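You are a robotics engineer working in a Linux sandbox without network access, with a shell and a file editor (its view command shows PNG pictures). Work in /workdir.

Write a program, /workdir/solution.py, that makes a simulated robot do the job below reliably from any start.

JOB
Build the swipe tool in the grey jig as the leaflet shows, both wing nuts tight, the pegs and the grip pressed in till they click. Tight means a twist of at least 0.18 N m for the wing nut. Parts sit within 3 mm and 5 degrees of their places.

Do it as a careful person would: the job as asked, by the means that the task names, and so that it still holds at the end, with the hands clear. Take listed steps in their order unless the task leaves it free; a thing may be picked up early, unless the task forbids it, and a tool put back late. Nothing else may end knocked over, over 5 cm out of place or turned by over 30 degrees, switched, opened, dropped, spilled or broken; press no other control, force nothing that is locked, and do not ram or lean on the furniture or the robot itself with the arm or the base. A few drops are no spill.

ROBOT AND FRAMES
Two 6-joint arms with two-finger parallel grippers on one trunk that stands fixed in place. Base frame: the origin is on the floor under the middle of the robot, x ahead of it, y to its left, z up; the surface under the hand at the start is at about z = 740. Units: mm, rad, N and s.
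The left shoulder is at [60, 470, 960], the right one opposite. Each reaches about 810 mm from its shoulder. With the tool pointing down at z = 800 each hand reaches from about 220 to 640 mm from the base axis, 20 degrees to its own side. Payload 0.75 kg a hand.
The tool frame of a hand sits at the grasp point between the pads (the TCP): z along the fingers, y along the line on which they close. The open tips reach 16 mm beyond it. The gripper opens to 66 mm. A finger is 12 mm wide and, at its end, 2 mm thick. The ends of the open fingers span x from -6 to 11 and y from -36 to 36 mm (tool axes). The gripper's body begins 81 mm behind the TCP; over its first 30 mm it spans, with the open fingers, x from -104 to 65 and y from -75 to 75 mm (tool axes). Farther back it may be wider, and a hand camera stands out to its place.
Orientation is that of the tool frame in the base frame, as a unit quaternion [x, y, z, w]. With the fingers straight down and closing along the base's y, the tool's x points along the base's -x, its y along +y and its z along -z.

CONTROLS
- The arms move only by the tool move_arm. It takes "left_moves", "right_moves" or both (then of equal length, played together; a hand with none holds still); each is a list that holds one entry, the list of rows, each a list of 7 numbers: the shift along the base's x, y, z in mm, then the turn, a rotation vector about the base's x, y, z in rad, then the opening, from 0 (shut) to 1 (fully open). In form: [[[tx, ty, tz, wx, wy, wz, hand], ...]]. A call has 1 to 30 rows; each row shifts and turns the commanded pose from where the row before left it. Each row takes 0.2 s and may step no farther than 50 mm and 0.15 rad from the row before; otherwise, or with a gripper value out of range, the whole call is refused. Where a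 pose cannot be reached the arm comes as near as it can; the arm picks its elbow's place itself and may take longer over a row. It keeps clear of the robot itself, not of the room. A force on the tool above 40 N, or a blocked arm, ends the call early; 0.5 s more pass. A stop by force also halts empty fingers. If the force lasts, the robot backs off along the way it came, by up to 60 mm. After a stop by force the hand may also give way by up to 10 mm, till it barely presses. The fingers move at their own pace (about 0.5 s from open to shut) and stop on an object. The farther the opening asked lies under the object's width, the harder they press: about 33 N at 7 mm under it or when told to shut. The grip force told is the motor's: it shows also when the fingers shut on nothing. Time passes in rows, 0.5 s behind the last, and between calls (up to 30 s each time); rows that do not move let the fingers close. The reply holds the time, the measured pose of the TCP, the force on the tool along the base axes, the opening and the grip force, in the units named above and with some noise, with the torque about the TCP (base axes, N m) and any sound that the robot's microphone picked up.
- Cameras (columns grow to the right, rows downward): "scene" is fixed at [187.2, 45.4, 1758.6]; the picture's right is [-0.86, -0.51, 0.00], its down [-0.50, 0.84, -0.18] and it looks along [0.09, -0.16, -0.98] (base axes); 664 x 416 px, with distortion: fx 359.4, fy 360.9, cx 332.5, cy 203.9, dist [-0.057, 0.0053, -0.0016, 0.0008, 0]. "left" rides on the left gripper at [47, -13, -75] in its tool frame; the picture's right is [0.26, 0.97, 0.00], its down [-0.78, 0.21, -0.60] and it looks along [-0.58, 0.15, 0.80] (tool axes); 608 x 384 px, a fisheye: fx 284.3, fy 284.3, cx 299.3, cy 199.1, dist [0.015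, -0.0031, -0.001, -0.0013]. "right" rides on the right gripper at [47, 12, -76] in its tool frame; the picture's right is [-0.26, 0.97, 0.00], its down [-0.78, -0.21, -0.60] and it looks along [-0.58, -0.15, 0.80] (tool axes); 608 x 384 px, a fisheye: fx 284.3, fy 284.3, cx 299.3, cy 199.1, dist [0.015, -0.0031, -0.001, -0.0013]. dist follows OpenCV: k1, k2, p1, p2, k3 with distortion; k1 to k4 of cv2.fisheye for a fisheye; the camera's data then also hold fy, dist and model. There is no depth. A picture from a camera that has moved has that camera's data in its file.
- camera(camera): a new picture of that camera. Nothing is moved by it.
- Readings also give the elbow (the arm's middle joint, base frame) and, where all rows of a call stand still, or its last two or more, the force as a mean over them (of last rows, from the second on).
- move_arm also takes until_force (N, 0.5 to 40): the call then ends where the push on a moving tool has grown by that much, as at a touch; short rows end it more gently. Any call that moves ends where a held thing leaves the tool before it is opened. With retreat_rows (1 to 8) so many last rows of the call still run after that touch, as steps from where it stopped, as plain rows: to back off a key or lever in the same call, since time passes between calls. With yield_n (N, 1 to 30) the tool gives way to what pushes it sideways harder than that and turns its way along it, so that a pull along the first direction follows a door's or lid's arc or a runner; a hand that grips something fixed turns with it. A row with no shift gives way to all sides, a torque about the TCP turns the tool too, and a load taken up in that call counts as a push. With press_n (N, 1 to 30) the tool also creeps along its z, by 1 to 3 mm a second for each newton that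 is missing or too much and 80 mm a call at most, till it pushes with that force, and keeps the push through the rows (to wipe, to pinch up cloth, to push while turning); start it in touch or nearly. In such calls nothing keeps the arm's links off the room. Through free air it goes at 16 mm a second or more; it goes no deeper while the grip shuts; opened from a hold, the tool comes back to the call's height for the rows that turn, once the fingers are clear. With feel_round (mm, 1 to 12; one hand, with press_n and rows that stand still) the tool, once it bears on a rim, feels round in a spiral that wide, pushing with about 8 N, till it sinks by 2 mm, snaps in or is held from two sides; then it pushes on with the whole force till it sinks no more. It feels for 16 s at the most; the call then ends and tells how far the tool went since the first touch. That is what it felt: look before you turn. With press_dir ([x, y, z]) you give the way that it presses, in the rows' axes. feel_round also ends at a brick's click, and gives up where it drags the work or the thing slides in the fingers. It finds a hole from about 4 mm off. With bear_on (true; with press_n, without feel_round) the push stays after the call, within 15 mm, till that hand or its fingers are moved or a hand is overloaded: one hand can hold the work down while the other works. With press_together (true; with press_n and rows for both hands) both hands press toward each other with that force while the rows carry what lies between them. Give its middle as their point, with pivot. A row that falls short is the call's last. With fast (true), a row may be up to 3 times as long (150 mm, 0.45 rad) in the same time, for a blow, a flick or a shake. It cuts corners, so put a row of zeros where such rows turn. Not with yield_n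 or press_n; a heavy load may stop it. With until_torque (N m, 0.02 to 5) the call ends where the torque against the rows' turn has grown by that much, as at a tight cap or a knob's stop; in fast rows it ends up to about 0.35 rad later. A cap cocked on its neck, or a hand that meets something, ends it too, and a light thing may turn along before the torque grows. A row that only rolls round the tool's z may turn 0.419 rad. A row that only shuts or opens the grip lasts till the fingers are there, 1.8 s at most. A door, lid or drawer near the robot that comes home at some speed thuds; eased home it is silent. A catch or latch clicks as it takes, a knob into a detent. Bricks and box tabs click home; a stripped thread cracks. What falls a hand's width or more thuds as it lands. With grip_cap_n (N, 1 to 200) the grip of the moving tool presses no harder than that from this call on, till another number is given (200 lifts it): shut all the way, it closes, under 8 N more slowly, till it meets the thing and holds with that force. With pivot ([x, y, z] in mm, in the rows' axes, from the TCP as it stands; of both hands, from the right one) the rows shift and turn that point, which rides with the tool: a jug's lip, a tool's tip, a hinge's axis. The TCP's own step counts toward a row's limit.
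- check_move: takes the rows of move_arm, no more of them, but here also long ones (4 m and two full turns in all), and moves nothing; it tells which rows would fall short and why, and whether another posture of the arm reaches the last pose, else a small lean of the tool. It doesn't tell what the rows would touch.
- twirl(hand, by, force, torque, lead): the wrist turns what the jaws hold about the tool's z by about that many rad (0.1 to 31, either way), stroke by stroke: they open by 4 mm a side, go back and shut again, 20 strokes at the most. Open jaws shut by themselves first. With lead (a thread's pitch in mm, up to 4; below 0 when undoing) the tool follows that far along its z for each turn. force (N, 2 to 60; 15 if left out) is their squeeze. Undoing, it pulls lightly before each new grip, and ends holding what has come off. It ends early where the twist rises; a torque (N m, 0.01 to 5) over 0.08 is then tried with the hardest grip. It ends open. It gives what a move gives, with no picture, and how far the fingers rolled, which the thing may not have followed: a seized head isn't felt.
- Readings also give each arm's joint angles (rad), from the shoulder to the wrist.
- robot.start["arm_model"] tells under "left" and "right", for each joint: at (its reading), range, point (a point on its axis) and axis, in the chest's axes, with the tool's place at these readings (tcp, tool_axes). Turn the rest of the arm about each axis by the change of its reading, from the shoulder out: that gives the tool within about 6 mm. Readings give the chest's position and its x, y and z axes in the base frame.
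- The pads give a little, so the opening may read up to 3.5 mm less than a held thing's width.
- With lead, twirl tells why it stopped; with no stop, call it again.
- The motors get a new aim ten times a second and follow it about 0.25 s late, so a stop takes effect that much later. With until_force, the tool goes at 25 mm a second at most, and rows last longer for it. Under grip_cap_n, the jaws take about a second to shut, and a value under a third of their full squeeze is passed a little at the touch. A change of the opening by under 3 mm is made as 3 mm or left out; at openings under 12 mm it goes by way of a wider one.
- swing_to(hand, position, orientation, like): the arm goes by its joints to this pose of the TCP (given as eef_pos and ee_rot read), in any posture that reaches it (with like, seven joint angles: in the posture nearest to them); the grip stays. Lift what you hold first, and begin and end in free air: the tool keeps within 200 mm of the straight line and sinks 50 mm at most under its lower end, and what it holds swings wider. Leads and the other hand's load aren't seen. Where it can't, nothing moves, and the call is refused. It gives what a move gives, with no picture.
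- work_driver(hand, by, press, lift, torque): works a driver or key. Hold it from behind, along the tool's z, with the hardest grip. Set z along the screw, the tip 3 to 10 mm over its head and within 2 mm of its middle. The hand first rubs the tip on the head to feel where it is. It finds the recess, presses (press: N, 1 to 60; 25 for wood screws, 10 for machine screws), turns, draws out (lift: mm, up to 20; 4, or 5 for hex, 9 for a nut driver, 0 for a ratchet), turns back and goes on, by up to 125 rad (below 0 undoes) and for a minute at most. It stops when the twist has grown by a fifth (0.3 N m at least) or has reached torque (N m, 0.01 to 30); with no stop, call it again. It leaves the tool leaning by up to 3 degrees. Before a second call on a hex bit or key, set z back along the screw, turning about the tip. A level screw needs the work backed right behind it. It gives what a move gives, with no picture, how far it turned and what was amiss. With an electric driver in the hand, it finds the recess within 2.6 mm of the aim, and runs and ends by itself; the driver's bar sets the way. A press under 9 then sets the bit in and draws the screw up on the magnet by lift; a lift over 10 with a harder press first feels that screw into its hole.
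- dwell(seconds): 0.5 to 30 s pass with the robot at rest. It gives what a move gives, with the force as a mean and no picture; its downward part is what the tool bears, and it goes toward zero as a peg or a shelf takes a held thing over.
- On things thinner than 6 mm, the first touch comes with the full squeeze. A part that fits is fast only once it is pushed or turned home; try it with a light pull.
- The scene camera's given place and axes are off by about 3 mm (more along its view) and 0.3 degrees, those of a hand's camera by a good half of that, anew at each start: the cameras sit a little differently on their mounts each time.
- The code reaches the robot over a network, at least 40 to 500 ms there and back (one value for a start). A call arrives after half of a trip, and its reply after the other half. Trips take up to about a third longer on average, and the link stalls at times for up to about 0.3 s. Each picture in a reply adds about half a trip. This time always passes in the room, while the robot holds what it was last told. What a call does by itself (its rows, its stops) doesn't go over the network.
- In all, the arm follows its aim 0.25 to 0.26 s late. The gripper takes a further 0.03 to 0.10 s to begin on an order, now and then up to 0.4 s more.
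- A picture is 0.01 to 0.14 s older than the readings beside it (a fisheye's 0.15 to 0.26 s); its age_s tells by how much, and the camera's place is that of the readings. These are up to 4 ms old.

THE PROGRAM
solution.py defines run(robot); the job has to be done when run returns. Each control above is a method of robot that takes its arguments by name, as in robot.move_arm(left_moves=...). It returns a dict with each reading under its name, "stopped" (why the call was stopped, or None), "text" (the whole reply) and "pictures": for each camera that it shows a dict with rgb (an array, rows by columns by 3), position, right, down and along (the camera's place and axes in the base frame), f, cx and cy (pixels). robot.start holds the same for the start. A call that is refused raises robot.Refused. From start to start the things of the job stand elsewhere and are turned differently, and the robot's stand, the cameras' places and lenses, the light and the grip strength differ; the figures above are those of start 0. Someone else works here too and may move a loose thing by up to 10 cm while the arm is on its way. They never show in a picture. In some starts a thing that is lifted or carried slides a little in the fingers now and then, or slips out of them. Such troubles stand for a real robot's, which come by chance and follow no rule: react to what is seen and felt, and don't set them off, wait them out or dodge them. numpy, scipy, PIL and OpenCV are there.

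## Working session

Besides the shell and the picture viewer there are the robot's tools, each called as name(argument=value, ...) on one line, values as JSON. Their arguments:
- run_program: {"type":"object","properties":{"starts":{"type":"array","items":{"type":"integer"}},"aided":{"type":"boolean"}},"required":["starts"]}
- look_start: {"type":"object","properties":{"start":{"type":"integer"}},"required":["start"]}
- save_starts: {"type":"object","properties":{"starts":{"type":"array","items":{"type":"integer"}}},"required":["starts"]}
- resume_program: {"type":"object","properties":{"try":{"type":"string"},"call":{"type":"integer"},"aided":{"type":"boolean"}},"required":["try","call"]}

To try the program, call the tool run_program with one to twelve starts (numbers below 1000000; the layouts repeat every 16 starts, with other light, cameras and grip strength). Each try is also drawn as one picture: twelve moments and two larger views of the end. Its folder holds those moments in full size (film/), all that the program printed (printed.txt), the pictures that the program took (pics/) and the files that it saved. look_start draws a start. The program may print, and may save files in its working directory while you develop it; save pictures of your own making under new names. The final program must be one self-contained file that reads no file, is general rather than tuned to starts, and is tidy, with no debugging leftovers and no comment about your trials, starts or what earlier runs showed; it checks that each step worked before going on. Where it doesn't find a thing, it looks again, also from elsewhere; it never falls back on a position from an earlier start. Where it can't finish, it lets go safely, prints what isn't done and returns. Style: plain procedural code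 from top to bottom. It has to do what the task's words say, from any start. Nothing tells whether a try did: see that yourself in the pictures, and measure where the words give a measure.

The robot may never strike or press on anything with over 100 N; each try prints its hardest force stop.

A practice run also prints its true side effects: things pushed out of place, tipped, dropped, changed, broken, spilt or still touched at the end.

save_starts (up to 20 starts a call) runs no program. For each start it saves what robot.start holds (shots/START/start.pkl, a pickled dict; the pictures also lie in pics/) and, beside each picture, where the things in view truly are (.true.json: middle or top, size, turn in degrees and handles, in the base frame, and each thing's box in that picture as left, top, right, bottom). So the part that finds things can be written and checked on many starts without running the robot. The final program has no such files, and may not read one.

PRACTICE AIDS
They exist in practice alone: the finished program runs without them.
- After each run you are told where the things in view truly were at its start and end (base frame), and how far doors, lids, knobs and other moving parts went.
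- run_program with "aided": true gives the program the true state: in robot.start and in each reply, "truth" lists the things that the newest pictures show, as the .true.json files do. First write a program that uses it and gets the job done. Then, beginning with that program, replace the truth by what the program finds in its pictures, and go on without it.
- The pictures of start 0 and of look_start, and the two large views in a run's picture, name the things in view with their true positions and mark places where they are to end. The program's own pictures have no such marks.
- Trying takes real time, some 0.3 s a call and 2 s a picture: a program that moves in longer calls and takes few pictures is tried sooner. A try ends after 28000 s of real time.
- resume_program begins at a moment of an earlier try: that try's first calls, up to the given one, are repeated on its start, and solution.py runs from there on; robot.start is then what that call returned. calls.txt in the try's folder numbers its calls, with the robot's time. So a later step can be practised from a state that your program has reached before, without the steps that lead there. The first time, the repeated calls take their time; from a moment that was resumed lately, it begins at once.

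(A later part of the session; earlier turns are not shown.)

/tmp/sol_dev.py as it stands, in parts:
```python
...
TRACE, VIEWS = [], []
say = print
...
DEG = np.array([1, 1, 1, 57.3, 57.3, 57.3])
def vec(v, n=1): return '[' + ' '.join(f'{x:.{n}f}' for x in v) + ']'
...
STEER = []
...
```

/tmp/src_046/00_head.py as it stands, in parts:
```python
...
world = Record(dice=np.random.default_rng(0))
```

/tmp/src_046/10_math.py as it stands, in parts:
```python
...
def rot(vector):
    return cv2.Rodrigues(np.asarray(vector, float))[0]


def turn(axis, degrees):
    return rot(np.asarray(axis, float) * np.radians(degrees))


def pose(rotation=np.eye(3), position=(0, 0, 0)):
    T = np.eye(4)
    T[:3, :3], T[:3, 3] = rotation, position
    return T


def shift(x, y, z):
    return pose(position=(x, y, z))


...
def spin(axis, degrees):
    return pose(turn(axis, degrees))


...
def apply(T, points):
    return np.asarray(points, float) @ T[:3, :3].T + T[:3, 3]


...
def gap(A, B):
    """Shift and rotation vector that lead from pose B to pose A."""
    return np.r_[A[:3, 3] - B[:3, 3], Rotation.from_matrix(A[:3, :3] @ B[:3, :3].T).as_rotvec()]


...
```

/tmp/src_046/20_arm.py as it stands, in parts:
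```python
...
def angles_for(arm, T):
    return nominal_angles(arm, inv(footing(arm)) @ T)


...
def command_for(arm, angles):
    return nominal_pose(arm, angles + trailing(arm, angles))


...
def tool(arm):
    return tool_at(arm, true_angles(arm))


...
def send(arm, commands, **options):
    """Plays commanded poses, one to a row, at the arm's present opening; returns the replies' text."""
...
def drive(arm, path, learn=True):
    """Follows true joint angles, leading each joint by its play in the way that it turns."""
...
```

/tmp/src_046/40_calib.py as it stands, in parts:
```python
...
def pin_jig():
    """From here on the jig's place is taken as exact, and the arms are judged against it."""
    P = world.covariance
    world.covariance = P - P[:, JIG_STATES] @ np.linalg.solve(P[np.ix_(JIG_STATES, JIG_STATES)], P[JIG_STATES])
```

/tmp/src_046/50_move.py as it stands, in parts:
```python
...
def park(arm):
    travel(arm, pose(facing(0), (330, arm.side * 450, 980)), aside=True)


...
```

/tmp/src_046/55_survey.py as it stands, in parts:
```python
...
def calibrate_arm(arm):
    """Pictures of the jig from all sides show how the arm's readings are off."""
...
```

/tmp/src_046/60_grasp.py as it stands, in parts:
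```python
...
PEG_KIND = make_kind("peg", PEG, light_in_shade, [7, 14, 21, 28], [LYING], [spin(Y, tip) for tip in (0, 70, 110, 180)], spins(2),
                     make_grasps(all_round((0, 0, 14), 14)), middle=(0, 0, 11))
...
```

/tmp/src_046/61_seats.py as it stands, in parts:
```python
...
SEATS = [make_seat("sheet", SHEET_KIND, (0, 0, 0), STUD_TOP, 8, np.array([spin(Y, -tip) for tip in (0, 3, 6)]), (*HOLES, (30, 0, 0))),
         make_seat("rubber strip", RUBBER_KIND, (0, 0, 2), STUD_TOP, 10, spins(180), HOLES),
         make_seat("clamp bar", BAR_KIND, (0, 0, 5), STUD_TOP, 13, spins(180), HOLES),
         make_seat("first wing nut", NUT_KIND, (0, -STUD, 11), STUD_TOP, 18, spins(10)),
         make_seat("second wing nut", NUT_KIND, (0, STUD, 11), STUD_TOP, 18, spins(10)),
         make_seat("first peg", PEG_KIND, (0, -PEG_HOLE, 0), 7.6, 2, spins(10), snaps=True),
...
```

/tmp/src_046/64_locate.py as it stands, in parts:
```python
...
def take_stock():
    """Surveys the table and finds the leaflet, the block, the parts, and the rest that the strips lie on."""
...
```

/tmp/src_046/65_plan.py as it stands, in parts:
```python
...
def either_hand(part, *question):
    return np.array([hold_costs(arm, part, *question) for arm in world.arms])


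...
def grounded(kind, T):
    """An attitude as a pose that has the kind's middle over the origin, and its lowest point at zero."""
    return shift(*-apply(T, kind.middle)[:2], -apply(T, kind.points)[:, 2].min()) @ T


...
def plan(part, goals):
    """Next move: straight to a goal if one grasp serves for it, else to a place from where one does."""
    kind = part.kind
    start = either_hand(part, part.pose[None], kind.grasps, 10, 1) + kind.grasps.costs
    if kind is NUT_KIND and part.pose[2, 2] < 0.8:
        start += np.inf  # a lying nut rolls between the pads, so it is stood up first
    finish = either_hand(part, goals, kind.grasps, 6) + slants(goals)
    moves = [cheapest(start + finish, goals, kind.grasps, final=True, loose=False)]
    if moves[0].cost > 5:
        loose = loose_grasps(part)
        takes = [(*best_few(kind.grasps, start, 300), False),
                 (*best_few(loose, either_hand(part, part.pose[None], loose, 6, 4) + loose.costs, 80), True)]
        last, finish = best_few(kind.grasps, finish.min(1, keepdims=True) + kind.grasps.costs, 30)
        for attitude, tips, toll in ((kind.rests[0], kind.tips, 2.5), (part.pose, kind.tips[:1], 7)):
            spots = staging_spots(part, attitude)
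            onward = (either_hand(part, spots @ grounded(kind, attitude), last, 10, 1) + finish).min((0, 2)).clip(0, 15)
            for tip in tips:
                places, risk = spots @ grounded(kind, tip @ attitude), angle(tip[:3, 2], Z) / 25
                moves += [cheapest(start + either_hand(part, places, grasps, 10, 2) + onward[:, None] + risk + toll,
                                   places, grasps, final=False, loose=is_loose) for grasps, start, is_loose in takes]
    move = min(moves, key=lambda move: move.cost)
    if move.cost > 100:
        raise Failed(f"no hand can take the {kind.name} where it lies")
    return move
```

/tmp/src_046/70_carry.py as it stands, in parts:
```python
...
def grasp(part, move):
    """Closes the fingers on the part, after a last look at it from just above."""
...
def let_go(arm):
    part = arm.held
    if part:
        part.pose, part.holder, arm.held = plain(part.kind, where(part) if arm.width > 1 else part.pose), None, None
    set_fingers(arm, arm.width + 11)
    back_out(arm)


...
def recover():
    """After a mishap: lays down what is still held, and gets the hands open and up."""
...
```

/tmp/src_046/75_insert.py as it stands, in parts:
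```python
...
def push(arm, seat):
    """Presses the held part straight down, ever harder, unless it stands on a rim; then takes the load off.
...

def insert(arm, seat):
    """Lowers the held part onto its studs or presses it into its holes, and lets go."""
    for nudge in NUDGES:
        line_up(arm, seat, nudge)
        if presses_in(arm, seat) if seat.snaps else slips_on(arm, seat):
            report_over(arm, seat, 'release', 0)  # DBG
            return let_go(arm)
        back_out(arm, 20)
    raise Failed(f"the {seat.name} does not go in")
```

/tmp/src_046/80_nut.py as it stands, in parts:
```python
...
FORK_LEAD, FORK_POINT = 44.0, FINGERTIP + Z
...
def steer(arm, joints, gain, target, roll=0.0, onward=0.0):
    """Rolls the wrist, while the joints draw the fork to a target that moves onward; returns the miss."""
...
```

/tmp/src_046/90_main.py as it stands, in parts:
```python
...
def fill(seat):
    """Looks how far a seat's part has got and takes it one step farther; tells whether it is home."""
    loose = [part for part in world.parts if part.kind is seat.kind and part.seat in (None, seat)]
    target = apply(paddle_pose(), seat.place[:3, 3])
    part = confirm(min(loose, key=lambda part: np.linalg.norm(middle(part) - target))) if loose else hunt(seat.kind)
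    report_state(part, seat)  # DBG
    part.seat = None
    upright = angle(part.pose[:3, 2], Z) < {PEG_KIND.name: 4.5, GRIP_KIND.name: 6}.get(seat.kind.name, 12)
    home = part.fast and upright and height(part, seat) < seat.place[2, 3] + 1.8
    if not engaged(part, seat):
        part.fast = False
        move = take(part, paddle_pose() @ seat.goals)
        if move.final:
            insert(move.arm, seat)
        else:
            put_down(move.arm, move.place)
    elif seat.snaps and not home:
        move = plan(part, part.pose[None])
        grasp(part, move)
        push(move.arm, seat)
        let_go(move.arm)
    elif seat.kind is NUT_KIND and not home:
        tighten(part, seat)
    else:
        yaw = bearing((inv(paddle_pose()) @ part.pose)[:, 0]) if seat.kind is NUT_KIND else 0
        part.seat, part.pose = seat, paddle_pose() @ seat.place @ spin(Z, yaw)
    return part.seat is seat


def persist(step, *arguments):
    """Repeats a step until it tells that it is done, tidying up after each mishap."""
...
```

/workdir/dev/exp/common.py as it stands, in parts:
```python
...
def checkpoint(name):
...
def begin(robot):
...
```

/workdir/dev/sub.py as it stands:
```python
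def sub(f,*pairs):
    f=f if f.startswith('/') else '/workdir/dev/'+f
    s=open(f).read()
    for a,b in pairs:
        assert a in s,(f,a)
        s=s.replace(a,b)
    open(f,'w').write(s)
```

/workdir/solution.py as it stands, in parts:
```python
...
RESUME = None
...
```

```bash
cd /workdir && awk '/#1245 /,/#1425 /' runs/046_start135/debug.txt | cut -c1-220 | grep -v checkpoint; tail -8 runs/046_start135/debug.txt | cut -c1-200
```

```text
#1245 v200 locate peg r [-195 -196 -15] n 3 belief 1.43 (0.17 2.7 0.67) moved [-0 -0 1] tilt 91 true[-1 -0 0] tilt 90
#1245 v200 == second peg [-196 -197 -14] loose  
#1245 v200 plan r cost 6.9  lean 31>60 at [0 0 14] final
#1250 v201   hover share 0.42 match 0.10  [0.3 -0.1 -0.0 -0.2 -0.1 -0.9] true[-1 -0 0] tilt 90
   at grasp [-0.99 -0.8   0.39  0.18  0.03 -0.05]
   width 12.5 of 14
#1255 v202   hand 0.65 0.17 1.5 SLID [3.5 0.4 -1.8 1.6 13.7 2.0]  true[0 -1 -1] tilt 90
Trying again: the peg sits badly in the fingers.
     felt [-62.9 -69.4 4.5][-62.7 -69.0 3.2][-62.7 -69.0 2.8][-63.5 -70.0 1.3][-63.4 -70.0 1.2][-63.3 -70.0 1.2][-63.4 -70.0 1.1][-63.3 -70.0 1.2]
   put [-0.19  0.4  -1.51 -0.31 -0.14  0.23]
#1281 v205 locate peg r [-70 -62 -1] n 3 belief 2.88 (0.35 5.5 0.90) moved [-4 -2 -1] tilt 90 true[-0 1 0] tilt 90
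#1281 v205 == second peg [-74 -63 -2] loose  
#1288 v208 locate peg l [-74 -64 -2] n 3 belief 2.31 (0.31 4.4 0.93) moved [-0 0 0] tilt 90 true[-0 1 -0] tilt 90
#1288 v208 plan l cost 2.9  lean 35>55 at [0 0 14] final
#1293 v209   hover share 0.88 match 0.36  [0.0 -0.1 -0.6 -0.0 0.0 -0.2] true[-0 1 1] tilt 90
   at grasp [ 2.86  0.19  0.92 -0.13 -0.33  0.33]
   width 12.5 of 14
#1298 v210   hand 0.80 0.33 2.4  [0.1 0.2 -0.1 -0.1 -0.4 0.1] cal true[-1 1 1] tilt 90
#1301 v211   hand 0.62 0.11 0.8  [0.3 -0.1 0.2 0.0 0.5 -0.1] cal true[-0 1 1] tilt 1
#1303 v212   hand 0.86 0.24 1.7  [0.1 -0.0 0.3 0.2 0.3 -0.3] cal true[-0 2 0] tilt 0
#1309 v212   over (0, 0) err 0.5 [1.0 -0.9 10.5] tilt 0.2 yaw -89.7 F [-0 -0 2] true[-1 1 0] tilt 0
     felt [0.9 81.2 10.2][0.8 81.6 9.9][0.6 81.8 8.8][0.1 82.1 7.5][0.1 82.2 7.3][0.2 82.2 7.0][0.2 82.2 6.3][0.1 82.3 6.2][0.2 82.3 6.1][0.2 82.2 5.8]
     push 4 [0.3 0.4 5.0] [-6 5 13] 
     push 8 [0.3 0.2 3.8] [-4 3 16] 
     push 12 [0.6 0.3 3.0] [-2 2 19] 
     push 16 [0.7 0.2 2.6] [-7 5 25] 
     push 20 [0.3 -0.1 0.1] [4 -2 23] snap
     push 24 [0.6 -0.2 -0.2] [-6 4 33] snap
#1326 v212   over release err 0.0 [0.0 -0.2 0.4] tilt 0.9 yaw -89.1 F [-7 4 2] true[-0 1 1] tilt 8
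#1335 v215 locate peg l [0 82 11] n 3 belief 2.37 (0.36 4.5 0.97) moved [-0 2 0] tilt 8 true[-0 -0 0] tilt 8
#1335 v215 == second peg [0 84 12] engaged h 0.8 fast
#1339 v216   hover share 1.00 match 0.37  [0.1 -0.0 0.2 0.1 -0.3 0.2] true[-0 -0 0] tilt 8
   at grasp [ 0.1   0.35 -3.17  0.13  0.18  0.28]
   width 12.5 of 14
     push 4 [-0.2 0.6 0.9] [-3 3 7] 
     push 8 [-0.2 0.7 0.8] [-7 3 11] 
     push 12 [-0.1 0.6 0.8] [-2 2 15] 
     push 16 [-0.0 0.6 0.6] [-8 7 20] 
     push 20 [0.0 0.3 -0.4] [10 -8 21] 
     push 24 [0.1 0.3 -1.3] [9 -7 23] 
     push 28 [-0.3 0.6 -2.3] [3 -2 26] 
     push 32 [-0.5 1.2 -4.1] [10 -8 30] 
     push 36 [-0.4 1.2 -4.4] [9 -7 36] 
#1363 v219 locate peg l [0 85 9] n 3 belief 2.37 (0.35 4.5 0.96) moved [0 -1 2] tilt 7 true[-0 0 0] tilt 7
#1363 v219 == second peg [0 84 12] engaged h 0.8 fast
#1367 v220   hover share 1.00 match 0.33  [0.2 -0.0 -0.1 0.1 -0.2 0.1] true[-0 0 0] tilt 7
   at grasp [ 0.19  0.15 -1.57 -0.13 -0.03  0.12]
   width 12.5 of 14
     push 4 [-0.2 0.9 0.6] [-3 3 8] 
     push 8 [-0.2 0.9 0.5] [-8 6 12] 
     push 12 [-0.0 0.7 0.3] [8 -6 16] 
     push 16 [-0.0 0.7 0.1] [-5 4 19] 
     push 20 [-0.0 0.5 -0.6] [-4 3 21] 
     push 24 [0.1 0.5 -0.7] [3 -2 24] 
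     push 28 [-0.1 1.2 -3.5] [3 -3 25] 
     push 32 [-0.2 1.5 -5.3] [12 -8 33] 
#1390 v223 locate peg l [-0 85 6] n 3 belief 2.12 (0.32 4.0 0.85) moved [0 -1 6] tilt 5 true[-0 0 0] tilt 5
#1390 v223 == second peg [-0 84 12] engaged h 1.0 fast
#1395 v224   hover share 0.96 match 0.32  [0.3 -0.1 -0.1 -0.5 -0.0 0.1] true[-1 1 0] tilt 5
   at grasp [ 0.16  0.56 -1.88  0.33  0.04  0.15]
   width 12.5 of 14
     push 4 [-0.0 0.8 0.8] [-4 2 7] 
     push 8 [-0.1 0.4 0.5] [2 -1 13] 
     push 12 [0.1 0.5 0.3] [1 1 17] 
     push 16 [0.1 0.4 0.2] [10 -7 19] 
     push 20 [0.0 0.5 0.1] [-7 4 22] 
     push 24 [0.1 0.6 -1.9] [11 -8 24] 
     push 28 [0.1 1.2 -4.2] [6 -4 26] 
     push 32 [0.0 1.4 -5.5] [-9 6 30] 
     push 36 [0.3 1.3 -5.8] [1 1 38] 
#1417 v227 locate peg l [0 84 6] n 3 belief 2.31 (0.34 4.4 0.99) moved [-0 -1 5] tilt 3 true[-0 0 1] tilt 4
#1417 v227 == second peg [-0 83 11] engaged h 0.5 fast
#1425 v230 locate grip r [174 -254 -7] n 3 belief 2.69 (0.32 6.5 0.96) moved [-1 -1 1] tilt 1 true[-0 1 0] tilt 0
#1495 v241 == grip [-90 -0 7] engaged h 0.1 fast
== checkpoint s7 call 1495 t=3259.2 cpu=225
== checkpoint c1495 call 1495 t=3259.2 cpu=225
#1501 v244 locate peg r [-0 -83 11] n 3 belief 2.23 (0.37 4.2 0.98) moved [0 1 -0] tilt 0 true[-0 -0 0] tilt 0
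#1501 v244 == first peg [0 -82 11] engaged h -0.2 fast
== checkpoint c1501 call 1501 t=3277.2 cpu=229
#1508 v247 locate peg l [0 82 11] n 3 belief 2.40 (0.36 4.6 0.95) moved [-0 1 0] tilt 3 true[-0 0 1] tilt 3
#1508 v247 == second peg [-0 83 11] engaged h 0.4 fast
```

```bash
cd /workdir && awk '/#351 /,/#472 /' runs/046_start134/debug.txt | cut -c1-220 | grep -v checkpoint; ls runs/046_start134 | grep -v cp_; grep -h "locate peg" runs/04[56]*/debug.txt | grep -E "\[-?[01] -?8[0-9] 1[012]\]" | awk '{print}' | cut -c1-140 | tail -50
```

```text
#351 v108 locate wing nut r [41 -158 -14] n 3 belief 2.06 (0.25 4.4 0.87) moved [-0 -0 -0] tilt 91 true[-1 -0 1] tilt 90
#351 v108 == first wing nut [41 -158 -15] loose  
#351 v108 plan r cost 26.6 loose lean 10>10 at [-3 0 9] stage [-99 -62 -2]
#355 v109   hover share 0.79 match 0.15  [-0.1 -0.4 -0.1 0.0 -0.2 -0.8] true[-1 0 1] tilt 90
   at grasp [-0.27 -1.06 -3.21  0.14  0.02 -0.07]
Trying again: stopped in row 3 (right hand): the held thing left the tool.
#371 v112 locate wing nut r [41 -159 -15] n 3 belief 2.34 (0.28 4.8 0.88) moved [-6 2 3] tilt 1 true[-0 0 0] tilt 0
#371 v112 == first wing nut [35 -156 -12] loose  
#371 v112 plan r cost 9.7 loose lean 10>11 at [-1 6 9] stage [-99 -62 0]
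#376 v113   hover share 0.69 match 0.15  [0.3 -0.0 0.1 0.4 -0.1 -0.1] true[-0 0 0] tilt 0
   at grasp [ 0.16 -0.38  0.2   0.04  0.03  0.04]
   width 11.5 of 13.8
Trying again: stopped in row 2 (right hand): the held thing left the tool.
#399 v116 locate wing nut r [35 -157 -12] n 3 belief 0.21 (0.03 0.5 0.43) moved [-8 7 13] tilt 53 true[-161 50 -1] tilt 0
#425 v128 locate wing nut r [-134 -98 -0] n 3 belief 2.28 (0.27 5.4 0.83) moved [-0 0 0] tilt 1 true[-0 -0 0] tilt 0
#425 v128 == first wing nut [-134 -98 -0] loose  
#432 v131 locate wing nut l [-134 -98 -0] n 3 belief 2.05 (0.25 4.9 0.82) moved [0 0 0] tilt 1 true[-0 -0 -0] tilt 0
#432 v131 plan l cost 0.8  lean 20>20 at [0 0 13] final
   restart in drive [-6.3 7.2 -10.6 1.5 1.4 -0.1]
#438 v132   hover share 0.85 match 0.29  [0.0 -0.0 -0.0 0.0 -0.4 0.2] true[-0 -0 -0] tilt 0
   at grasp [-1.76  1.1  -3.73  0.17  0.56 -0.15]
   width 30.7 of 32
#446 v133   hand 0.91 0.29 3.2  [-0.3 0.3 -0.1 -0.6 -0.5 0.9] cal true[-1 0 -1] tilt 1
#448 v134   hand 0.92 0.29 3.0 SLID [-0.5 2.3 0.5 -7.9 -0.6 5.1] cal true[-0 -1 -0] tilt 9
#451 v135   hand 0.89 0.26 2.8  [-0.0 0.0 -0.1 -0.2 -0.3 0.1] cal true[-1 0 -1] tilt 1
Trying again: the wing nut has slid in the fingers.
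     felt [-98.2 -63.4 -8.4][-98.0 -63.1 -8.7][-119.7 168.9 -20.6][-119.8 168.9 -20.7][-119.6 168.8 -20.7][-119.4 168.7 -20.9][-119.5 168.8 -20.9]
   put [-0.16 -0.83  0.12  0.26 -0.29 -0.15]
#472 v138 locate wing nut l [-120 169 -12] n 3 belief 2.18 (0.26 5.2 0.86) moved [-1 1 -0] tilt 1 true[-1 0 0] tilt 0
calls.txt
debug.txt
film
film.png
log.pkl
pics
printed.txt
solution.py
#1445 v234 locate peg r [-0 -82 11] n 3 belief 1.91 (0.32 3.6 0.92) moved [0 0 0] tilt 0 true[0 -0 0] tilt 0
#1649 v296 locate peg l [-0 82 11] n 3 belief 1.97 (0.29 3.7 0.96) moved [-0 0 0] tilt 2 true[-0 -0 -0] tilt 2
#1772 v321 locate peg r [0 -82 11] n 3 belief 1.87 (0.31 3.5 0.92) moved [-0 -0 -0] tilt 1 true[-0 -0 0] tilt 0
#1779 v324 locate peg l [0 82 11] n 3 belief 1.97 (0.29 3.7 0.87) moved [-1 0 0] tilt 2 true[-0 -0 -0] tilt 2
#1215 v175 locate peg r [0 -82 10] n 3 belief 2.43 (0.36 4.6 0.98) moved [0 -0 1] tilt 0 true[-0 0 -0] tilt 0
#1415 v204 locate peg r [0 -82 11] n 3 belief 2.32 (0.36 4.4 0.93) moved [-0 -0 0] tilt 1 true[0 0 -0] tilt 0
#1422 v207 locate peg l [0 82 11] n 3 belief 2.20 (0.35 4.2 0.92) moved [-1 1 0] tilt 3 true[-1 -0 1] tilt 3
#1720 v307 locate peg r [-1 83 10] n 3 belief 2.06 (0.31 3.9 0.85) moved [1 -1 1] tilt 1 true[-0 -0 -0] tilt 0
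#1777 v320 locate peg r [0 -82 11] n 3 belief 2.52 (0.37 4.8 0.98) moved [-0 -0 0] tilt 0 true[0 0 -0] tilt 0
#1783 v323 locate peg r [0 82 11] n 3 belief 1.96 (0.33 3.7 0.84) moved [-0 -0 -0] tilt 1 true[0 0 0] tilt 0
#1480 v253 locate peg r [1 -81 10] n 3 belief 1.75 (0.27 3.3 0.85) moved [-1 -0 1] tilt 1 true[1 -0 -0] tilt 0
#1576 v271 locate peg l [-0 82 11] n 3 belief 2.20 (0.33 4.2 0.92) moved [0 0 0] tilt 0 true[-0 -0 -0] tilt 0
#1644 v284 locate peg r [-0 -82 11] n 3 belief 1.87 (0.28 3.6 0.88) moved [0 -0 0] tilt 0 true[-0 0 -0] tilt 0
#1651 v287 locate peg l [0 82 11] n 3 belief 2.15 (0.32 4.1 0.90) moved [-0 -0 0] tilt 0 true[-0 0 -0] tilt 0
#1458 v238 locate peg r [-0 -82 11] n 3 belief 1.90 (0.29 3.6 0.91) moved [0 0 0] tilt 0 true[-1 0 -0] tilt 0
#1466 v241 locate peg l [0 82 11] n 3 belief 2.28 (0.36 4.3 0.87) moved [-0 1 -0] tilt 1 true[-0 -0 0] tilt 0
#1239 v197 locate peg r [0 -81 11] n 3 belief 2.34 (0.36 4.4 0.97) moved [-0 -0 0] tilt 0 true[-0 0 0] tilt 0
#1335 v215 locate peg l [0 82 11] n 3 belief 2.37 (0.36 4.5 0.97) moved [-0 2 0] tilt 8 true[-0 -0 0] tilt 8
#1501 v244 locate peg r [-0 -83 11] n 3 belief 2.23 (0.37 4.2 0.98) moved [0 1 -0] tilt 0 true[-0 -0 0] tilt 0
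#1508 v247 locate peg l [0 82 11] n 3 belief 2.40 (0.36 4.6 0.95) moved [-0 1 0] tilt 3 true[-0 0 1] tilt 3
#1517 v219 locate peg r [0 -82 11] n 3 belief 2.21 (0.37 4.2 0.98) moved [-0 -0 -0] tilt 1 true[0 0 0] tilt 0
#1524 v222 locate peg l [0 82 11] n 3 belief 2.33 (0.36 4.4 0.98) moved [-0 -0 -0] tilt 1 true[-0 0 0] tilt 0
#1371 v222 locate peg r [0 -82 11] n 3 belief 2.06 (0.31 3.9 0.92) moved [-0 0 0] tilt 0 true[0 0 -0] tilt 0
#1465 v240 locate peg l [0 81 11] n 3 belief 2.35 (0.39 4.5 0.98) moved [-0 1 0] tilt 1 true[0 0 0] tilt 0
#1525 v253 locate peg r [-0 -82 11] n 3 belief 1.75 (0.29 3.3 0.83) moved [1 1 -0] tilt 0 true[-1 -0 0] tilt 0
#1532 v256 locate peg l [0 82 11] n 3 belief 2.25 (0.37 4.3 0.95) moved [-1 1 -0] tilt 1 true[-0 -1 0] tilt 0
```

```bash
cd /workdir && awk '/#388 /,/#519 /' runs/046_start137/debug.txt | cut -c1-200 | grep -v felt; ls runs/046_start137 | grep cp_ | tr '\n' ' '; cat dev/lib.py; cat dev/exp/snaps.py
```

```text
#388 v108 locate wing nut r [-20 -133 -15] n 3 belief 2.05 (0.27 5.0 0.76) moved [0 -0 -0] tilt 118 true[-0 0 1] tilt 118
#388 v108 == first wing nut [-20 -133 -16] loose  
#388 v108 plan r cost 26.6 loose lean 0>0 at [-3 -0 8] stage [-69 -62 -3]
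#392 v109   hover share 0.63 match 0.21  [-0.0 0.2 -0.1 -0.4 -0.1 -0.1] true[-0 0 1] tilt 118
   at grasp [-0.91 -0.13 -0.94 -0.09  0.15  0.08]
   width 30.4 of 32.7
   put [ 0.84  0.17 -2.64 -0.01  0.14 -0.08]
== checkpoint c414 call 414 t=1039.6 cpu=119
#421 v112 locate wing nut r [-69 -62 -6] n 3 belief 1.80 (0.25 4.9 0.71) moved [1 0 3] tilt 118 true[-0 -0 0] tilt 118
#421 v112 == first wing nut [-68 -62 -3] loose  
#421 v112 plan r cost 25.6 loose lean 0>0 at [-2 -0 8] stage [-69 -62 -3]
#425 v113   hover share 0.73 match 0.25  [-0.1 -0.0 0.0 -0.4 -0.0 -0.4] true[-0 -0 0] tilt 118
   at grasp [ 0.13  0.18  1.07  0.09  0.39 -0.01]
   width 30.7 of 32.1
   put [ 1.14 -0.35 -0.05 -0.06  0.13 -0.04]
== checkpoint c442 call 442 t=1098.3 cpu=125
#449 v116 locate wing nut r [-68 -63 -3] n 3 belief 1.82 (0.25 4.9 0.72) moved [0 1 -0] tilt 118 true[-1 -0 0] tilt 118
#449 v116 == first wing nut [-68 -62 -3] loose  
#449 v116 plan r cost 25.5 loose lean 0>0 at [-2 -0 8] stage [-69 -62 -3]
#455 v117   hover share 0.57 match 0.25  [0.0 -0.2 -0.2 -0.1 0.1 -0.2] true[-1 0 1] tilt 118
   at grasp [-0.79 -0.34 -1.25  0.09 -0.04  0.09]
   width 30.7 of 32.2
   put [-1.45 -1.4  -0.26 -0.15  0.61 -0.06]
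== checkpoint c474 call 474 t=1170.6 cpu=132
#481 v120 locate wing nut r [-71 -64 -3] n 3 belief 2.02 (0.24 4.7 0.76) moved [-0 0 -0] tilt 118 true[0 0 1] tilt 118
#481 v120 == first wing nut [-71 -63 -4] loose  
#489 v123 locate wing nut l [-71 -64 -4] n 3 belief 1.63 (0.22 4.2 0.68) moved [0 -0 -0] tilt 118 true[-0 0 1] tilt 118
#489 v123 plan l cost 9.7 loose lean 30>54 at [-2 0 9] stage [-69 -63 2]
#495 v124   hover share 0.70 match 0.20  [-0.0 0.0 0.1 -0.2 0.2 0.3] true[0 0 1] tilt 118
   at grasp [-1.3   1.03  0.38  0.23  0.52  0.2 ]
   width 30.7 of 32.0
   put [-0.02 -1.35  0.25 -0.41 -0.09 -0.03]
== checkpoint c512 call 512 t=1278.5 cpu=144
#519 v127 locate wing nut r [-69 -64 3] n 3 belief 2.05 (0.27 5.4 0.76) moved [0 9 -3] tilt 1 true[-1 -1 0] tilt 0
cp_c1294.pkl cp_c1302.pkl cp_c1354.pkl cp_c1361.pkl cp_c1407.pkl cp_c1414.pkl cp_c142.pkl cp_c1447.pkl cp_c1504.pkl cp_c1511.pkl cp_c1517.pkl cp_c183.pkl cp_c191.pkl cp_c246.pkl cp_c254.pkl cp_c374.pkl cp_c382.pkl cp_c414.pkl cp_c442.pkl cp_c474.pkl cp_c512.pkl cp_c570.pkl cp_c893.pkl cp_c900.pkl cp_c929.pkl cp_c980.pkl cp_s0.pkl cp_s1.pkl cp_s2.pkl cp_s3.pkl cp_s4.pkl cp_s5.pkl cp_s6.pkl cp_s7.pkl cp_stock.pkl import sys,os;sys.path.insert(0,'/workdir/dev')
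import build
_s=build.source(); open('/tmp/sol_dev.py','w').write(_s)
exec(compile(_s,'/tmp/sol_dev.py','exec'))
@guarded
def run(robot):
    begin(robot)
    try:
        if not RESUME:
            world.tag = 'cal'
            for arm in world.arms: calibrate_arm(arm)
            pin_jig(); world.tag = 'survey'; take_stock(); checkpoint('stock')
        for k, seat in enumerate(SEATS):
            if seat.snaps and not any(p.seat is seat for p in world.parts):
                persist(fill, seat); checkpoint(f's{k}')
        say('built', world.reply['time_s'], 'calls', world.robot.calls, 'views', len(VIEWS), 'cpu', round(time.process_time()))
    except (Failed, robot.Refused) as trouble:
        say('GIVEN UP', world.tag, trouble)
    recover()
    for arm in world.arms: park(arm)
```

```bash
cd /workdir/dev && cat > /tmp/e.py <<'EOF'
from sub import sub
sub('src/75_insert.py',
('''def insert(arm, seat):''','''def press_again(part, seat):
    """Takes hold of a part that is in its holes, turns it upright about its pins, and presses it home."""
    move = plan(part, part.pose[None])
    grasp(part, move)
    arm, pins = move.arm, apply(part.pose, (0, 0, -4))
    T = shift(*pins) @ pose(rot(np.cross(part.pose[:3, 2], Z))) @ shift(*-pins) @ tool(arm)
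    drive(arm, [angles_for(arm, T)], learn=False)
    for _ in range(3):
        steer(arm, [3, 4], 0.6, apply(T, FORK_POINT))
    print('   upright', vec(gap(tool(arm), T) * DEG), ' '.join(STEER)); STEER.clear()  # DBG
    push(arm, seat)
    let_go(arm)


def insert(arm, seat):'''))
sub('src/90_main.py',
('''        move = plan(part, part.pose[None])
        grasp(part, move)
        push(move.arm, seat)
        let_go(move.arm)
''','''        press_again(part, seat)
'''),('PEG_KIND.name: 4.5','PEG_KIND.name: 3.5'))
sub('src/65_plan.py',
('''            onward = (either_hand(part, spots @ grounded(kind, attitude), last, 10, 1) + finish).min((0, 2)).clip(0, 15)
''','''            onward = (either_hand(part, spots @ grounded(kind, attitude), last, 10, 1) + finish).min((0, 2))
            onward = np.minimum(onward, world.dice.uniform(14, 18, len(spots)))  # with no way on in sight, chance decides
'''))
EOF
PYTHONPATH=. python3 /tmp/e.py
cat > exp/tilt.py <<'EOF'
@guarded
def run(robot):
    begin(robot)
    try:
        if not RESUME:
            world.tag = 'cal'
            for arm in world.arms: calibrate_arm(arm)
            pin_jig(); world.tag = 'survey'; take_stock(); checkpoint('stock')
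        for k, seat in enumerate(SEATS):
            if seat.kind is PEG_KIND:
                if not any(p.seat is seat for p in world.parts):
                    persist(fill, seat); checkpoint(f's{k}')
                part = [p for p in world.parts if p.seat is seat][0]
                for az in (20, 110, 200, 290):
                    print('TILT', az)
                    move = plan(part, part.pose[None]); grasp(part, move); arm = move.arm
                    pins = apply(part.pose, (0, 0, -4))
                    T = shift(*pins) @ spin(turn(Z, az) @ X, 12) @ shift(*-pins) @ tool(arm)
                    drive(arm, [angles_for(arm, T)], learn=False)
                    arm.way = np.zeros(6); send(arm, [command_for(arm, arm.reading)] * 2)
                    let_go(arm)
                    persist(fill, seat)
        say('built', world.reply['time_s'], 'calls', world.robot.calls, 'views', len(VIEWS), 'cpu', round(time.process_time()))
    except (Failed, robot.Refused) as trouble:
        say('GIVEN UP', world.tag, trouble)
    recover()
    for arm in world.arms: park(arm)
EOF
python3 build.py tilt
```

```text
2226 lines
```

run_program(starts=[141,130], aided=true)

```text
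start 141: the program ran to its end; ended at 1404 s after 654 calls; force stops 4, the hardest at 40 N; side effects: swipe paddle was pushed out of place; picture: runs/047_start141/film.png
truly, at the start (base frame, mm): swipe sheet middle [462.0, 312.0, 761.0], turned -13.0 degrees; rubber strip middle [448.0, 253.0, 761.0], turned -13.0 degrees; clamp bar middle [436.0, 202.0, 763.0], turned -13.0 degrees; wing nut middle [356.0, -85.0, 747.0], turned -115.0 degrees; wing nut middle [391.0, -229.0, 750.0], turned -160.0 degrees; guide peg middle [384.0, -168.0, 747.0], turned -84.0 degrees; guide peg middle [339.0, -202.0, 747.0], turned 35.0 degrees; teal grip middle [489.0, -319.0, 751.0], turned 100.0 degrees; strip rest middle [450.0, 263.0, 750.0], turned -103.0 degrees; parts block middle [490.0, -190.0, 750.0], turned -90.0 degrees; swipe paddle middle [478.0, 25.0, 768.0], turned -90.0 degrees
truly, at the end (base frame, mm): swipe sheet middle [462.0, 312.0, 761.0], turned -13.0 degrees; rubber strip middle [448.0, 253.0, 761.0], turned -13.0 degrees; clamp bar middle [436.0, 202.0, 763.0], turned -13.0 degrees; wing nut middle [337.0, 4.0, 746.0], turned -102.0 degrees; wing nut middle [391.0, -229.0, 750.0], turned -160.0 degrees; guide peg middle [544.0, -59.0, 768.0], turned -115.0 degrees; guide peg middle [339.0, -202.0, 747.0], turned 35.0 degrees; teal grip middle [489.0, -319.0, 751.0], turned 100.0 degrees; teal t-shirt middle [503.0, -620.0, 770.0], its own corners (two of the hem, then the upper outer ends) [[426.0, -599.0, 742.0], [492.0, -649.0, 745.0], [491.0, -706.0, 741.0], [448.0, -531.0, 741.0]], the middle of its top edge [602.0, -645.0, 749.0], 17% lying open; strip rest middle [450.0, 263.0, 750.0], turned -103.0 degrees;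 parts block middle [490.0, -190.0, 750.0], turned -90.0 degrees
GIVEN UP first peg the peg is not where it was

start 130: the program ran to its end; ended at 2209 s after 1049 calls; force stops 0; side effects: swipe paddle was pushed out of place; picture: runs/047_start130/film.png
truly, at the start (base frame, mm): swipe sheet middle [478.0, 206.0, 761.0], turned -4.0 degrees; rubber strip middle [474.0, 146.0, 761.0], turned -4.0 degrees; clamp bar middle [471.0, 93.0, 763.0], turned -4.0 degrees; wing nut middle [397.0, -281.0, 747.0], turned 126.0 degrees; wing nut middle [427.0, -366.0, 747.0], turned -127.0 degrees; guide peg middle [468.0, -418.0, 747.0], turned 151.0 degrees; guide peg middle [688.0, -291.0, 747.0], turned 89.0 degrees; teal grip middle [618.0, -224.0, 750.0], turned -87.0 degrees; strip rest middle [475.0, 156.0, 750.0], turned -94.0 degrees; swipe paddle middle [528.0, -75.0, 768.0], turned -90.0 degrees; parts block middle [588.0, -302.0, 750.0], turned -87.0 degrees
truly, at the end (base frame, mm): swipe sheet middle [478.0, 206.0, 761.0], turned -4.0 degrees; rubber strip middle [474.0, 146.0, 761.0], turned -4.0 degrees; clamp bar middle [471.0, 93.0, 763.0], turned -4.0 degrees; wing nut middle [397.0, -281.0, 747.0], turned 126.0 degrees; wing nut middle [427.0, -366.0, 747.0], turned -127.0 degrees; guide peg middle [596.0, -158.0, 768.0], turned -138.0 degrees; guide peg middle [473.0, -243.0, 779.0], turned -148.0 degrees; teal grip middle [555.0, -227.0, 751.0], turned -84.0 degrees; swipe paddle middle [370.0, -239.0, 762.0], turned -42.0 degrees; parts block middle [588.0, -302.0, 750.0], turned -87.0 degrees; strip rest middle [475.0, 156.0, 750.0], turned -94.0 degrees; teal t-shirt middle [554.0, -720.0, 770.0], its own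 corners (two of the hem, then the upper outer ends) [[476.0, -699.0, 742.0], [543.0, -749.0, 745.0], [541.0, -806.0, 741.0], [499.0, -631.0, 741.0]], the middle of its top edge [652.0, -745.0, 749.0], 17% lying open
GIVEN UP first peg the peg is not where it was
```

```bash
cd /workdir && for s in 141 130; do echo "### $s"; awk '/== first peg/{f=1} f' runs/047_start$s/debug.txt | grep -v 'checkpoint\|felt' | cut -c1-190 | head -90; done
```

```text
### 141
#142 v67 == first peg [-161 -196 -14] loose  
#142 v67 plan r cost 8.9 loose lean 0>0 at [-2 0 11] stage [-100 -62 -2]
#146 v68   hover share 0.92 match 0.37  [-0.2 -0.2 0.1 -0.1 -0.0 -0.0] true[-0 0 -0] tilt 90
   at grasp [-0.69 -0.8  -3.19 -0.09 -0.04 -0.02]
   width 30.3 of 37.2
   put [-0.57 -0.22  0.05 -0.03 -0.18 -0.11]
Trying again: stopped in row 1 (right hand): the force on the tool passed its limit at 40 N (the readings are from after the stop).
#171 v71 locate peg r [-101 -62 -2] n 3 belief 2.82 (0.35 5.4 0.89) moved [5 -1 -0] tilt 91 true[-0 -1 0] tilt 90
#171 v71 == first peg [-96 -63 -2] loose  
#171 v71 plan r cost 3.4  lean 31>60 at [0 0 14] final
#176 v72   hover share 0.91 match 0.39  [-0.3 -0.1 -0.6 -0.2 -0.0 -0.0] true[0 -0 1] tilt 90
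   at grasp [-2.26 -1.02  1.   -0.2   0.55 -0.06]
   width 12.6 of 14
#182 v73   hand 0.89 0.38 2.8  [1.0 -0.1 0.5 -0.1 -0.2 0.1] cal true[-0 0 2] tilt 90
#185 v74   hand 0.94 0.36 2.7  [1.2 -0.0 -0.1 0.0 0.1 -0.1] cal true[-1 -1 -0] tilt 0
#187 v75   hand 0.94 0.36 2.7  [1.3 0.0 -0.3 -0.1 0.3 0.1] cal true[-1 -0 1] tilt 0
#205 v75   over (0, 0) err 0.9 [0.5 1.3 11.6] tilt 0.0 yaw 70.1 F [-6 -4 6] true[-1 -0 0] tilt 1
     push 4 [0.2 -0.2 5.8] [-3 -2 10] 
     push 8 [0.0 -0.0 4.6] [-1 -1 14] 
     push 12 [-0.0 -0.1 3.8] [-2 -0 18] 
     push 16 [-0.1 -0.1 3.4] [-6 -2 24] 
     push 20 [-0.8 -0.5 0.1] [4 3 23] snap
     push 24 [-0.4 -0.3 -0.0] [-2 -0 32] snap
Trying again: stopped in row 2 (right hand): the force on the tool passed its limit at 40 N (the readings are from after the stop).
#232 v78 locate peg r [-0 -82 11] n 3 belief 1.99 (0.32 3.8 0.90) moved [0 -0 0] tilt 1 true[-0 -0 0] tilt 1
#232 v78 == first peg [-0 -82 11] engaged h -0.1 
#236 v79   hover share 0.90 match 0.22  [-0.0 -0.1 0.1 0.1 -0.1 0.1] true[-0 -0 -0] tilt 1
   at grasp [ 0.01 -0.57 -2.57 -0.08  0.24 -0.06]
   width 12.3 of 14
   upright [0.1 -0.1 -0.0 0.2 -0.0 -0.2] 0:[0.1 -0.2 -0.1]-6 0:[0.1 -0.2 0.0]-8 0:[0.1 -0.2 0.0]-4
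     push 4 [0.2 -0.3 0.1] [-16 -9 7] 
     push 8 [0.1 -0.4 0.1] [-4 -2 11] 
     push 12 [0.2 -0.4 0.1] [-12 -8 16] 
     push 16 [0.2 -0.5 0.1] [-4 -3 20] 
     push 20 [0.3 -0.5 0.2] [-3 -3 23] 
     push 24 [0.2 -0.4 0.2] [-17 -10 29] 
#263 v82 locate peg r [0 -82 11] n 3 belief 1.96 (0.31 3.7 0.92) moved [-0 0 -0] tilt 1 true[0 0 0] tilt 0
#263 v82 == first peg [0 -82 11] engaged h -0.0 fast
TILT 20
#267 v83   hover share 0.88 match 0.34  [0.4 -0.2 -0.1 -0.3 0.1 -0.1] true[-0 0 0] tilt 0
   at grasp [-1.31 -1.24 -2.98 -0.42  0.33 -0.45]
   width 12.6 of 14
#284 v86 locate peg r [3 -84 12] n 3 belief 2.12 (0.32 4.0 0.89) moved [-2 -0 0] tilt 8 true[-1 -0 0] tilt 8
#284 v86 == first peg [1 -84 12] engaged h 0.9 fast
#290 v87   hover share 0.91 match 0.32  [-0.2 -0.0 -0.0 -0.2 0.5 0.2] true[-1 -0 0] tilt 8
   at grasp [-1.47  0.64 -1.93  0.01  0.22  0.06]
   width 12.3 of 14
   upright [-0.3 -0.1 0.7 0.4 -0.1 -0.0] 0:[-0.2 -0.3 0.2]-12 0:[-0.2 -0.2 0.4]-16 0:[-0.2 -0.2 0.6]-8
     push 4 [-0.8 0.5 1.1] [12 -11 -5] 
     push 8 [-0.8 0.6 1.1] [13 -10 0] 
     push 12 [-0.8 0.6 1.1] [4 -5 4] 
     push 16 [-0.9 0.7 1.1] [-4 0 10] 
     push 20 [-0.9 0.7 1.0] [7 -6 13] 
     push 24 [-0.6 0.6 -0.0] [1 -2 18] 
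     push 28 [-0.6 0.7 -0.3] [-4 2 25] 
     push 32 [-0.5 0.7 -0.5] [0 -1 28] 
     push 36 [-0.6 0.6 -0.5] [2 -2 33] 
#319 v90 locate peg r [-1 -82 11] n 3 belief 1.96 (0.33 3.7 0.90) moved [0 -0 0] tilt 0 true[-1 1 0] tilt 0
#319 v90 == first peg [-0 -82 11] engaged h -0.1 fast
TILT 110
#324 v91   hover share 0.86 match 0.30  [-0.2 0.7 -0.1 -0.4 -0.6 0.0] true[-1 0 0] tilt 0
   at grasp [-0.8   0.04 -1.32  0.01 -0.07  0.07]
   width 12.6 of 14
#338 v94 locate peg r [4 -80 18] n 3 belief 1.90 (0.28 3.6 0.82) moved [-4 -1 -5] tilt 4 true[0 1 -0] tilt 4
#338 v94 == first peg [1 -82 12] engaged h 1.1 fast
#344 v95   hover share 0.77 match 0.30  [0.4 0.2 -0.1 -0.4 0.2 -0.0] true[-0 0 -0] tilt 4
   at grasp [-0.84 -0.35 -0.72  0.03  0.13  0.04]
   width 12.6 of 14
   upright [0.3 -0.4 1.1 0.1 0.1 -0.3] 0:[-0.1 -0.3 0.6]-9 0:[-0.1 -0.5 0.8]-8 0:[-0.1 -0.5 1.1]-10
     push 4 [-0.3 -0.5 1.5] [11 11 -4] 
     push 8 [-0.3 -0.6 1.4] [-0 -2 -0] 
     push 12 [-0.4 -0.7 1.3] [5 4 4] 
     push 16 [-0.4 -0.7 1.4] [1 0 8] 
     push 20 [-0.5 -0.9 1.3] [2 1 13] 
     push 24 [-0.5 -0.9 1.4] [8 8 15] 
     push 28 [-0.6 -1.5 0.9] [-3 -4 21] 
     push 32 [-0.6 -1.5 0.9] [-1 -1 24] 
     push 36 [-0.7 -1.5 0.9] [7 6 26] 
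     push 40 [-3.1 -2.0 -4.6] [6 5 29] 
#372 v98 locate peg r [-3 -83 6] n 3 belief 1.88 (0.32 3.6 0.86) moved [3 1 5] tilt 0 true[-1 -1 0] tilt 1
#372 v98 == first peg [-0 -83 11] engaged h -0.2 fast
TILT 200
#376 v99   hover share 0.84 match 0.28  [-0.1 -0.6 0.0 0.4 -0.9 -0.0] true[-1 -0 0] tilt 1
   at grasp [-0.09 -0.46 -1.12 -0.04 -0.33 -0.1 ]
   width 12.6 of 14
#393 v102 locate peg r [-1 -80 12] n 3 belief 2.05 (0.30 3.9 0.92) moved [0 -0 0] tilt 8 true[-0 -0 0] tilt 9
#393 v102 == first peg [-1 -80 12] engaged h 1.0 fast
#399 v103   hover share 0.79 match 0.26  [0.0 0.1 -0.1 -0.0 -0.1 0.1] true[-0 -1 0] tilt 9
   at grasp [-0.77  0.08 -3.04  0.24  0.11 -0.08]
   width 12.6 of 14
### 130
#138 v65 == first peg [93 -214 -15] loose  
#138 v65 plan r cost 11.1 loose lean 20>20 at [-3 -5 11] stage [-70 -62 -2]
#142 v66   hover share 0.85 match 0.26  [0.2 -0.0 -0.2 0.5 -0.0 -0.6] true[-1 1 1] tilt 90
   at grasp [ 0.26  0.08  2.22  0.15 -0.42 -0.2 ]
   width 30.5 of 37.3
   put [-0.02  0.34 -0.26 -0.02  0.03  0.06]
#164 v69 locate peg r [-70 -62 -2] n 3 belief 2.85 (0.35 5.4 0.90) moved [2 5 0] tilt 90 true[-0 1 0] tilt 90
#164 v69 == first peg [-68 -57 -2] loose  
#164 v69 plan r cost 2.9  lean 30>60 at [0 0 14] final
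#168 v70   hover share 0.97 match 0.39  [0.3 0.1 -0.4 0.1 0.1 0.3] true[-0 1 0] tilt 90
   at grasp [-0.78 -1.64  0.34 -0.94  0.01 -0.1 ]
   width 12.4 of 14
#174 v71   hand 0.94 0.41 3.0  [-0.1 -0.1 0.2 0.2 -0.7 -0.3] cal true[-0 0 0] tilt 90
#176 v72   hand 0.89 0.26 1.9  [0.1 0.1 -0.1 -0.0 -0.3 0.0] cal true[-0 0 0] tilt 2
#179 v73   hand 0.96 0.29 2.1  [-0.0 0.0 0.1 0.0 -0.5 -0.0] cal true[-0 0 -0] tilt 1
#187 v73   over (0, 0) err 0.4 [1.1 0.4 10.0] tilt 0.3 yaw 69.9 F [-0 -0 3] true[-1 -0 -0] tilt 1
     push 4 [-0.1 -0.0 5.0] [-4 -2 10] 
     push 8 [0.1 -0.1 3.6] [-0 0 12] 
     push 12 [-0.2 -0.2 0.1] [4 3 14] snap
     push 16 [0.2 -0.1 -0.6] [0 -1 22] snap
     push 20 [0.2 -0.3 -0.8] [-10 -4 28] snap
     push 24 [0.4 -0.1 -2.0] [-5 -2 30] snap
     push 28 [-0.2 -1.2 -7.2] [-4 -1 32] snap
#204 v73   over release err 0.0 [-0.9 -1.4 -6.3] tilt 0.9 yaw 69.8 F [-5 0 -1] true[0 1 6] tilt 1
#213 v76 locate peg r [-1 -83 5] n 3 belief 1.84 (0.29 3.5 0.91) moved [1 1 6] tilt 1 true[-0 0 0] tilt 1
#213 v76 == first peg [0 -82 11] engaged h -0.0 fast
TILT 20
#217 v77   hover share 0.98 match 0.35  [-0.0 -0.6 -0.0 -0.3 -0.1 0.0] true[-0 1 0] tilt 1
   at grasp [-0.21  0.16 -1.48  0.05  0.14 -0.04]
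   width 12.4 of 14
#235 v80 locate peg r [2 -85 12] n 3 belief 1.98 (0.29 3.7 0.93) moved [-2 0 0] tilt 9 true[-1 -0 0] tilt 10
#235 v80 == first peg [0 -84 12] engaged h 1.6 fast
#241 v81   hover share 0.77 match 0.26  [-0.4 0.0 -0.0 0.6 0.0 -0.0] true[-0 -0 1] tilt 10
   at grasp [-0.25 -0.35  0.73  0.19  0.08  0.06]
   width 12.4 of 14
   upright [1.0 0.7 -0.6 -0.2 -0.2 0.0] 0:[1.0 0.1 -0.2]-3 0:[1.1 0.1 -0.5]-4 0:[1.2 0.0 -0.6]1
     push 4 [0.3 -0.4 0.8] [-9 -3 4] 
     push 8 [0.4 -0.3 0.6] [-9 -4 8] 
     push 12 [0.4 -0.1 -0.1] [9 3 12] 
     push 16 [0.6 -0.1 -0.5] [-12 -5 18] 
     push 20 [0.8 -0.0 -0.6] [-13 -6 22] 
     push 24 [0.9 -0.5 -0.9] [3 1 24] 
     push 28 [0.9 -0.4 -4.7] [8 3 25] 
     push 32 [0.7 -0.8 -8.6] [6 2 30] 
     push 36 [1.0 -0.7 -9.0] [-3 -2 36] 
#270 v84 locate peg r [1 -82 6] n 3 belief 1.98 (0.33 3.8 0.92) moved [-0 0 5] tilt 1 true[-1 1 0] tilt 1
#270 v84 == first peg [0 -82 11] engaged h -0.4 fast
TILT 110
#275 v85   hover share 0.98 match 0.34  [0.0 -0.0 -0.1 -0.2 0.2 0.1] true[-1 1 0] tilt 1
   at grasp [ 0.54  0.61 -1.25  0.05 -0.21 -0.23]
   width 12.4 of 14
#289 v88 locate peg r [2 -81 13] n 3 belief 2.13 (0.32 4.0 0.95) moved [-0 -0 -1] tilt 8 true[-1 0 0] tilt 8
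#289 v88 == first peg [2 -81 12] engaged h 1.1 fast
#294 v89   hover share 0.80 match 0.26  [0.3 -0.1 0.1 0.2 -0.0 -0.0] true[-1 0 -0] tilt 8
   at grasp [-0.37  0.34 -2.15  0.08 -0.05  0.01]
   width 12.7 of 14
   upright [0.4 -0.1 2.7 0.1 -0.1 0.0] 0:[0.8 -0.6 2.3]-4 0:[0.4 -0.3 2.5]14 0:[0.3 -0.2 2.7]13
     push 4 [-0.4 0.4 3.6] [15 7 -6] 
     push 8 [-0.3 -0.1 3.5] [10 6 -2] 
     push 12 [-0.4 -0.7 3.1] [13 6 0] 
     push 16 [-0.5 -0.7 3.0] [15 7 3] 
     push 20 [-2.3 -1.6 0.6] [12 6 9] 
     push 24 [-2.6 -1.9 0.3] [2 -2 14] 
     push 28 [-2.4 -1.8 -0.1] [2 -1 18] 
     push 32 [-2.4 -1.6 -0.2] [4 2 23] 
     push 36 [-2.5 -1.7 -0.6] [8 4 24] 
     push 40 [-5.0 -3.1 -5.6] [9 4 28] 
#321 v92 locate peg r [-5 -85 7] n 3 belief 1.76 (0.27 3.3 0.86) moved [3 2 5] tilt 7 true[-1 -0 0] tilt 7
#321 v92 == first peg [-2 -83 12] engaged h 0.8 fast
#326 v93   hover share 0.83 match 0.25  [-0.1 0.1 0.0 0.1 -0.0 0.1] true[-1 -0 0] tilt 7
   at grasp [-1.17 -1.64 -3.08  0.08  0.62  0.09]
   width 12.4 of 14
   upright [-0.1 0.7 0.0 -0.3 0.0 0.2] 0:[0.1 0.6 0.1]-5 0:[0.2 0.6 0.0]-5 0:[0.2 0.6 0.0]-4
     push 4 [0.4 -0.3 0.7] [-3 -2 7] 
     push 8 [0.5 -0.3 0.4] [-4 -2 10] 
     push 12 [0.4 -0.4 -0.2] [-0 -0 14] 
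     push 16 [0.4 -0.4 -0.4] [-10 -6 18] 
     push 20 [0.5 -0.4 -0.6] [5 3 22] 
     push 24 [0.3 -0.4 -3.1] [5 2 24] 
     push 28 [-0.5 -0.6 -6.3] [2 2 26] 
     push 32 [-0.2 -0.6 -6.7] [10 6 34] 
#353 v96 locate peg r [-1 -83 6] n 3 belief 1.77 (0.30 3.4 0.87) moved [1 1 5] tilt 0 true[0 1 0] tilt 0
#353 v96 == first peg [0 -82 11] engaged h -0.2 fast
TILT 200
#358 v97   hover share 1.00 match 0.31  [0.0 0.3 -0.1 0.1 -0.0 0.0] true[0 0 0] tilt 0
   at grasp [-0.36 -0.03 -1.    0.11 -0.19  0.06]
   width 12.4 of 14
#372 v100 locate peg r [-1 -79 12] n 3 belief 2.20 (0.33 4.2 0.94) moved [-0 -1 -0] tilt 8 true[-0 -0 -0] tilt 8
#372 v100 == first peg [-1 -80 12] engaged h 1.1 fast
#377 v101   hover share 0.83 match 0.28  [-0.1 -0.1 0.0 0.0 -0.2 0.1] true[-0 -0 -0] tilt 8
```

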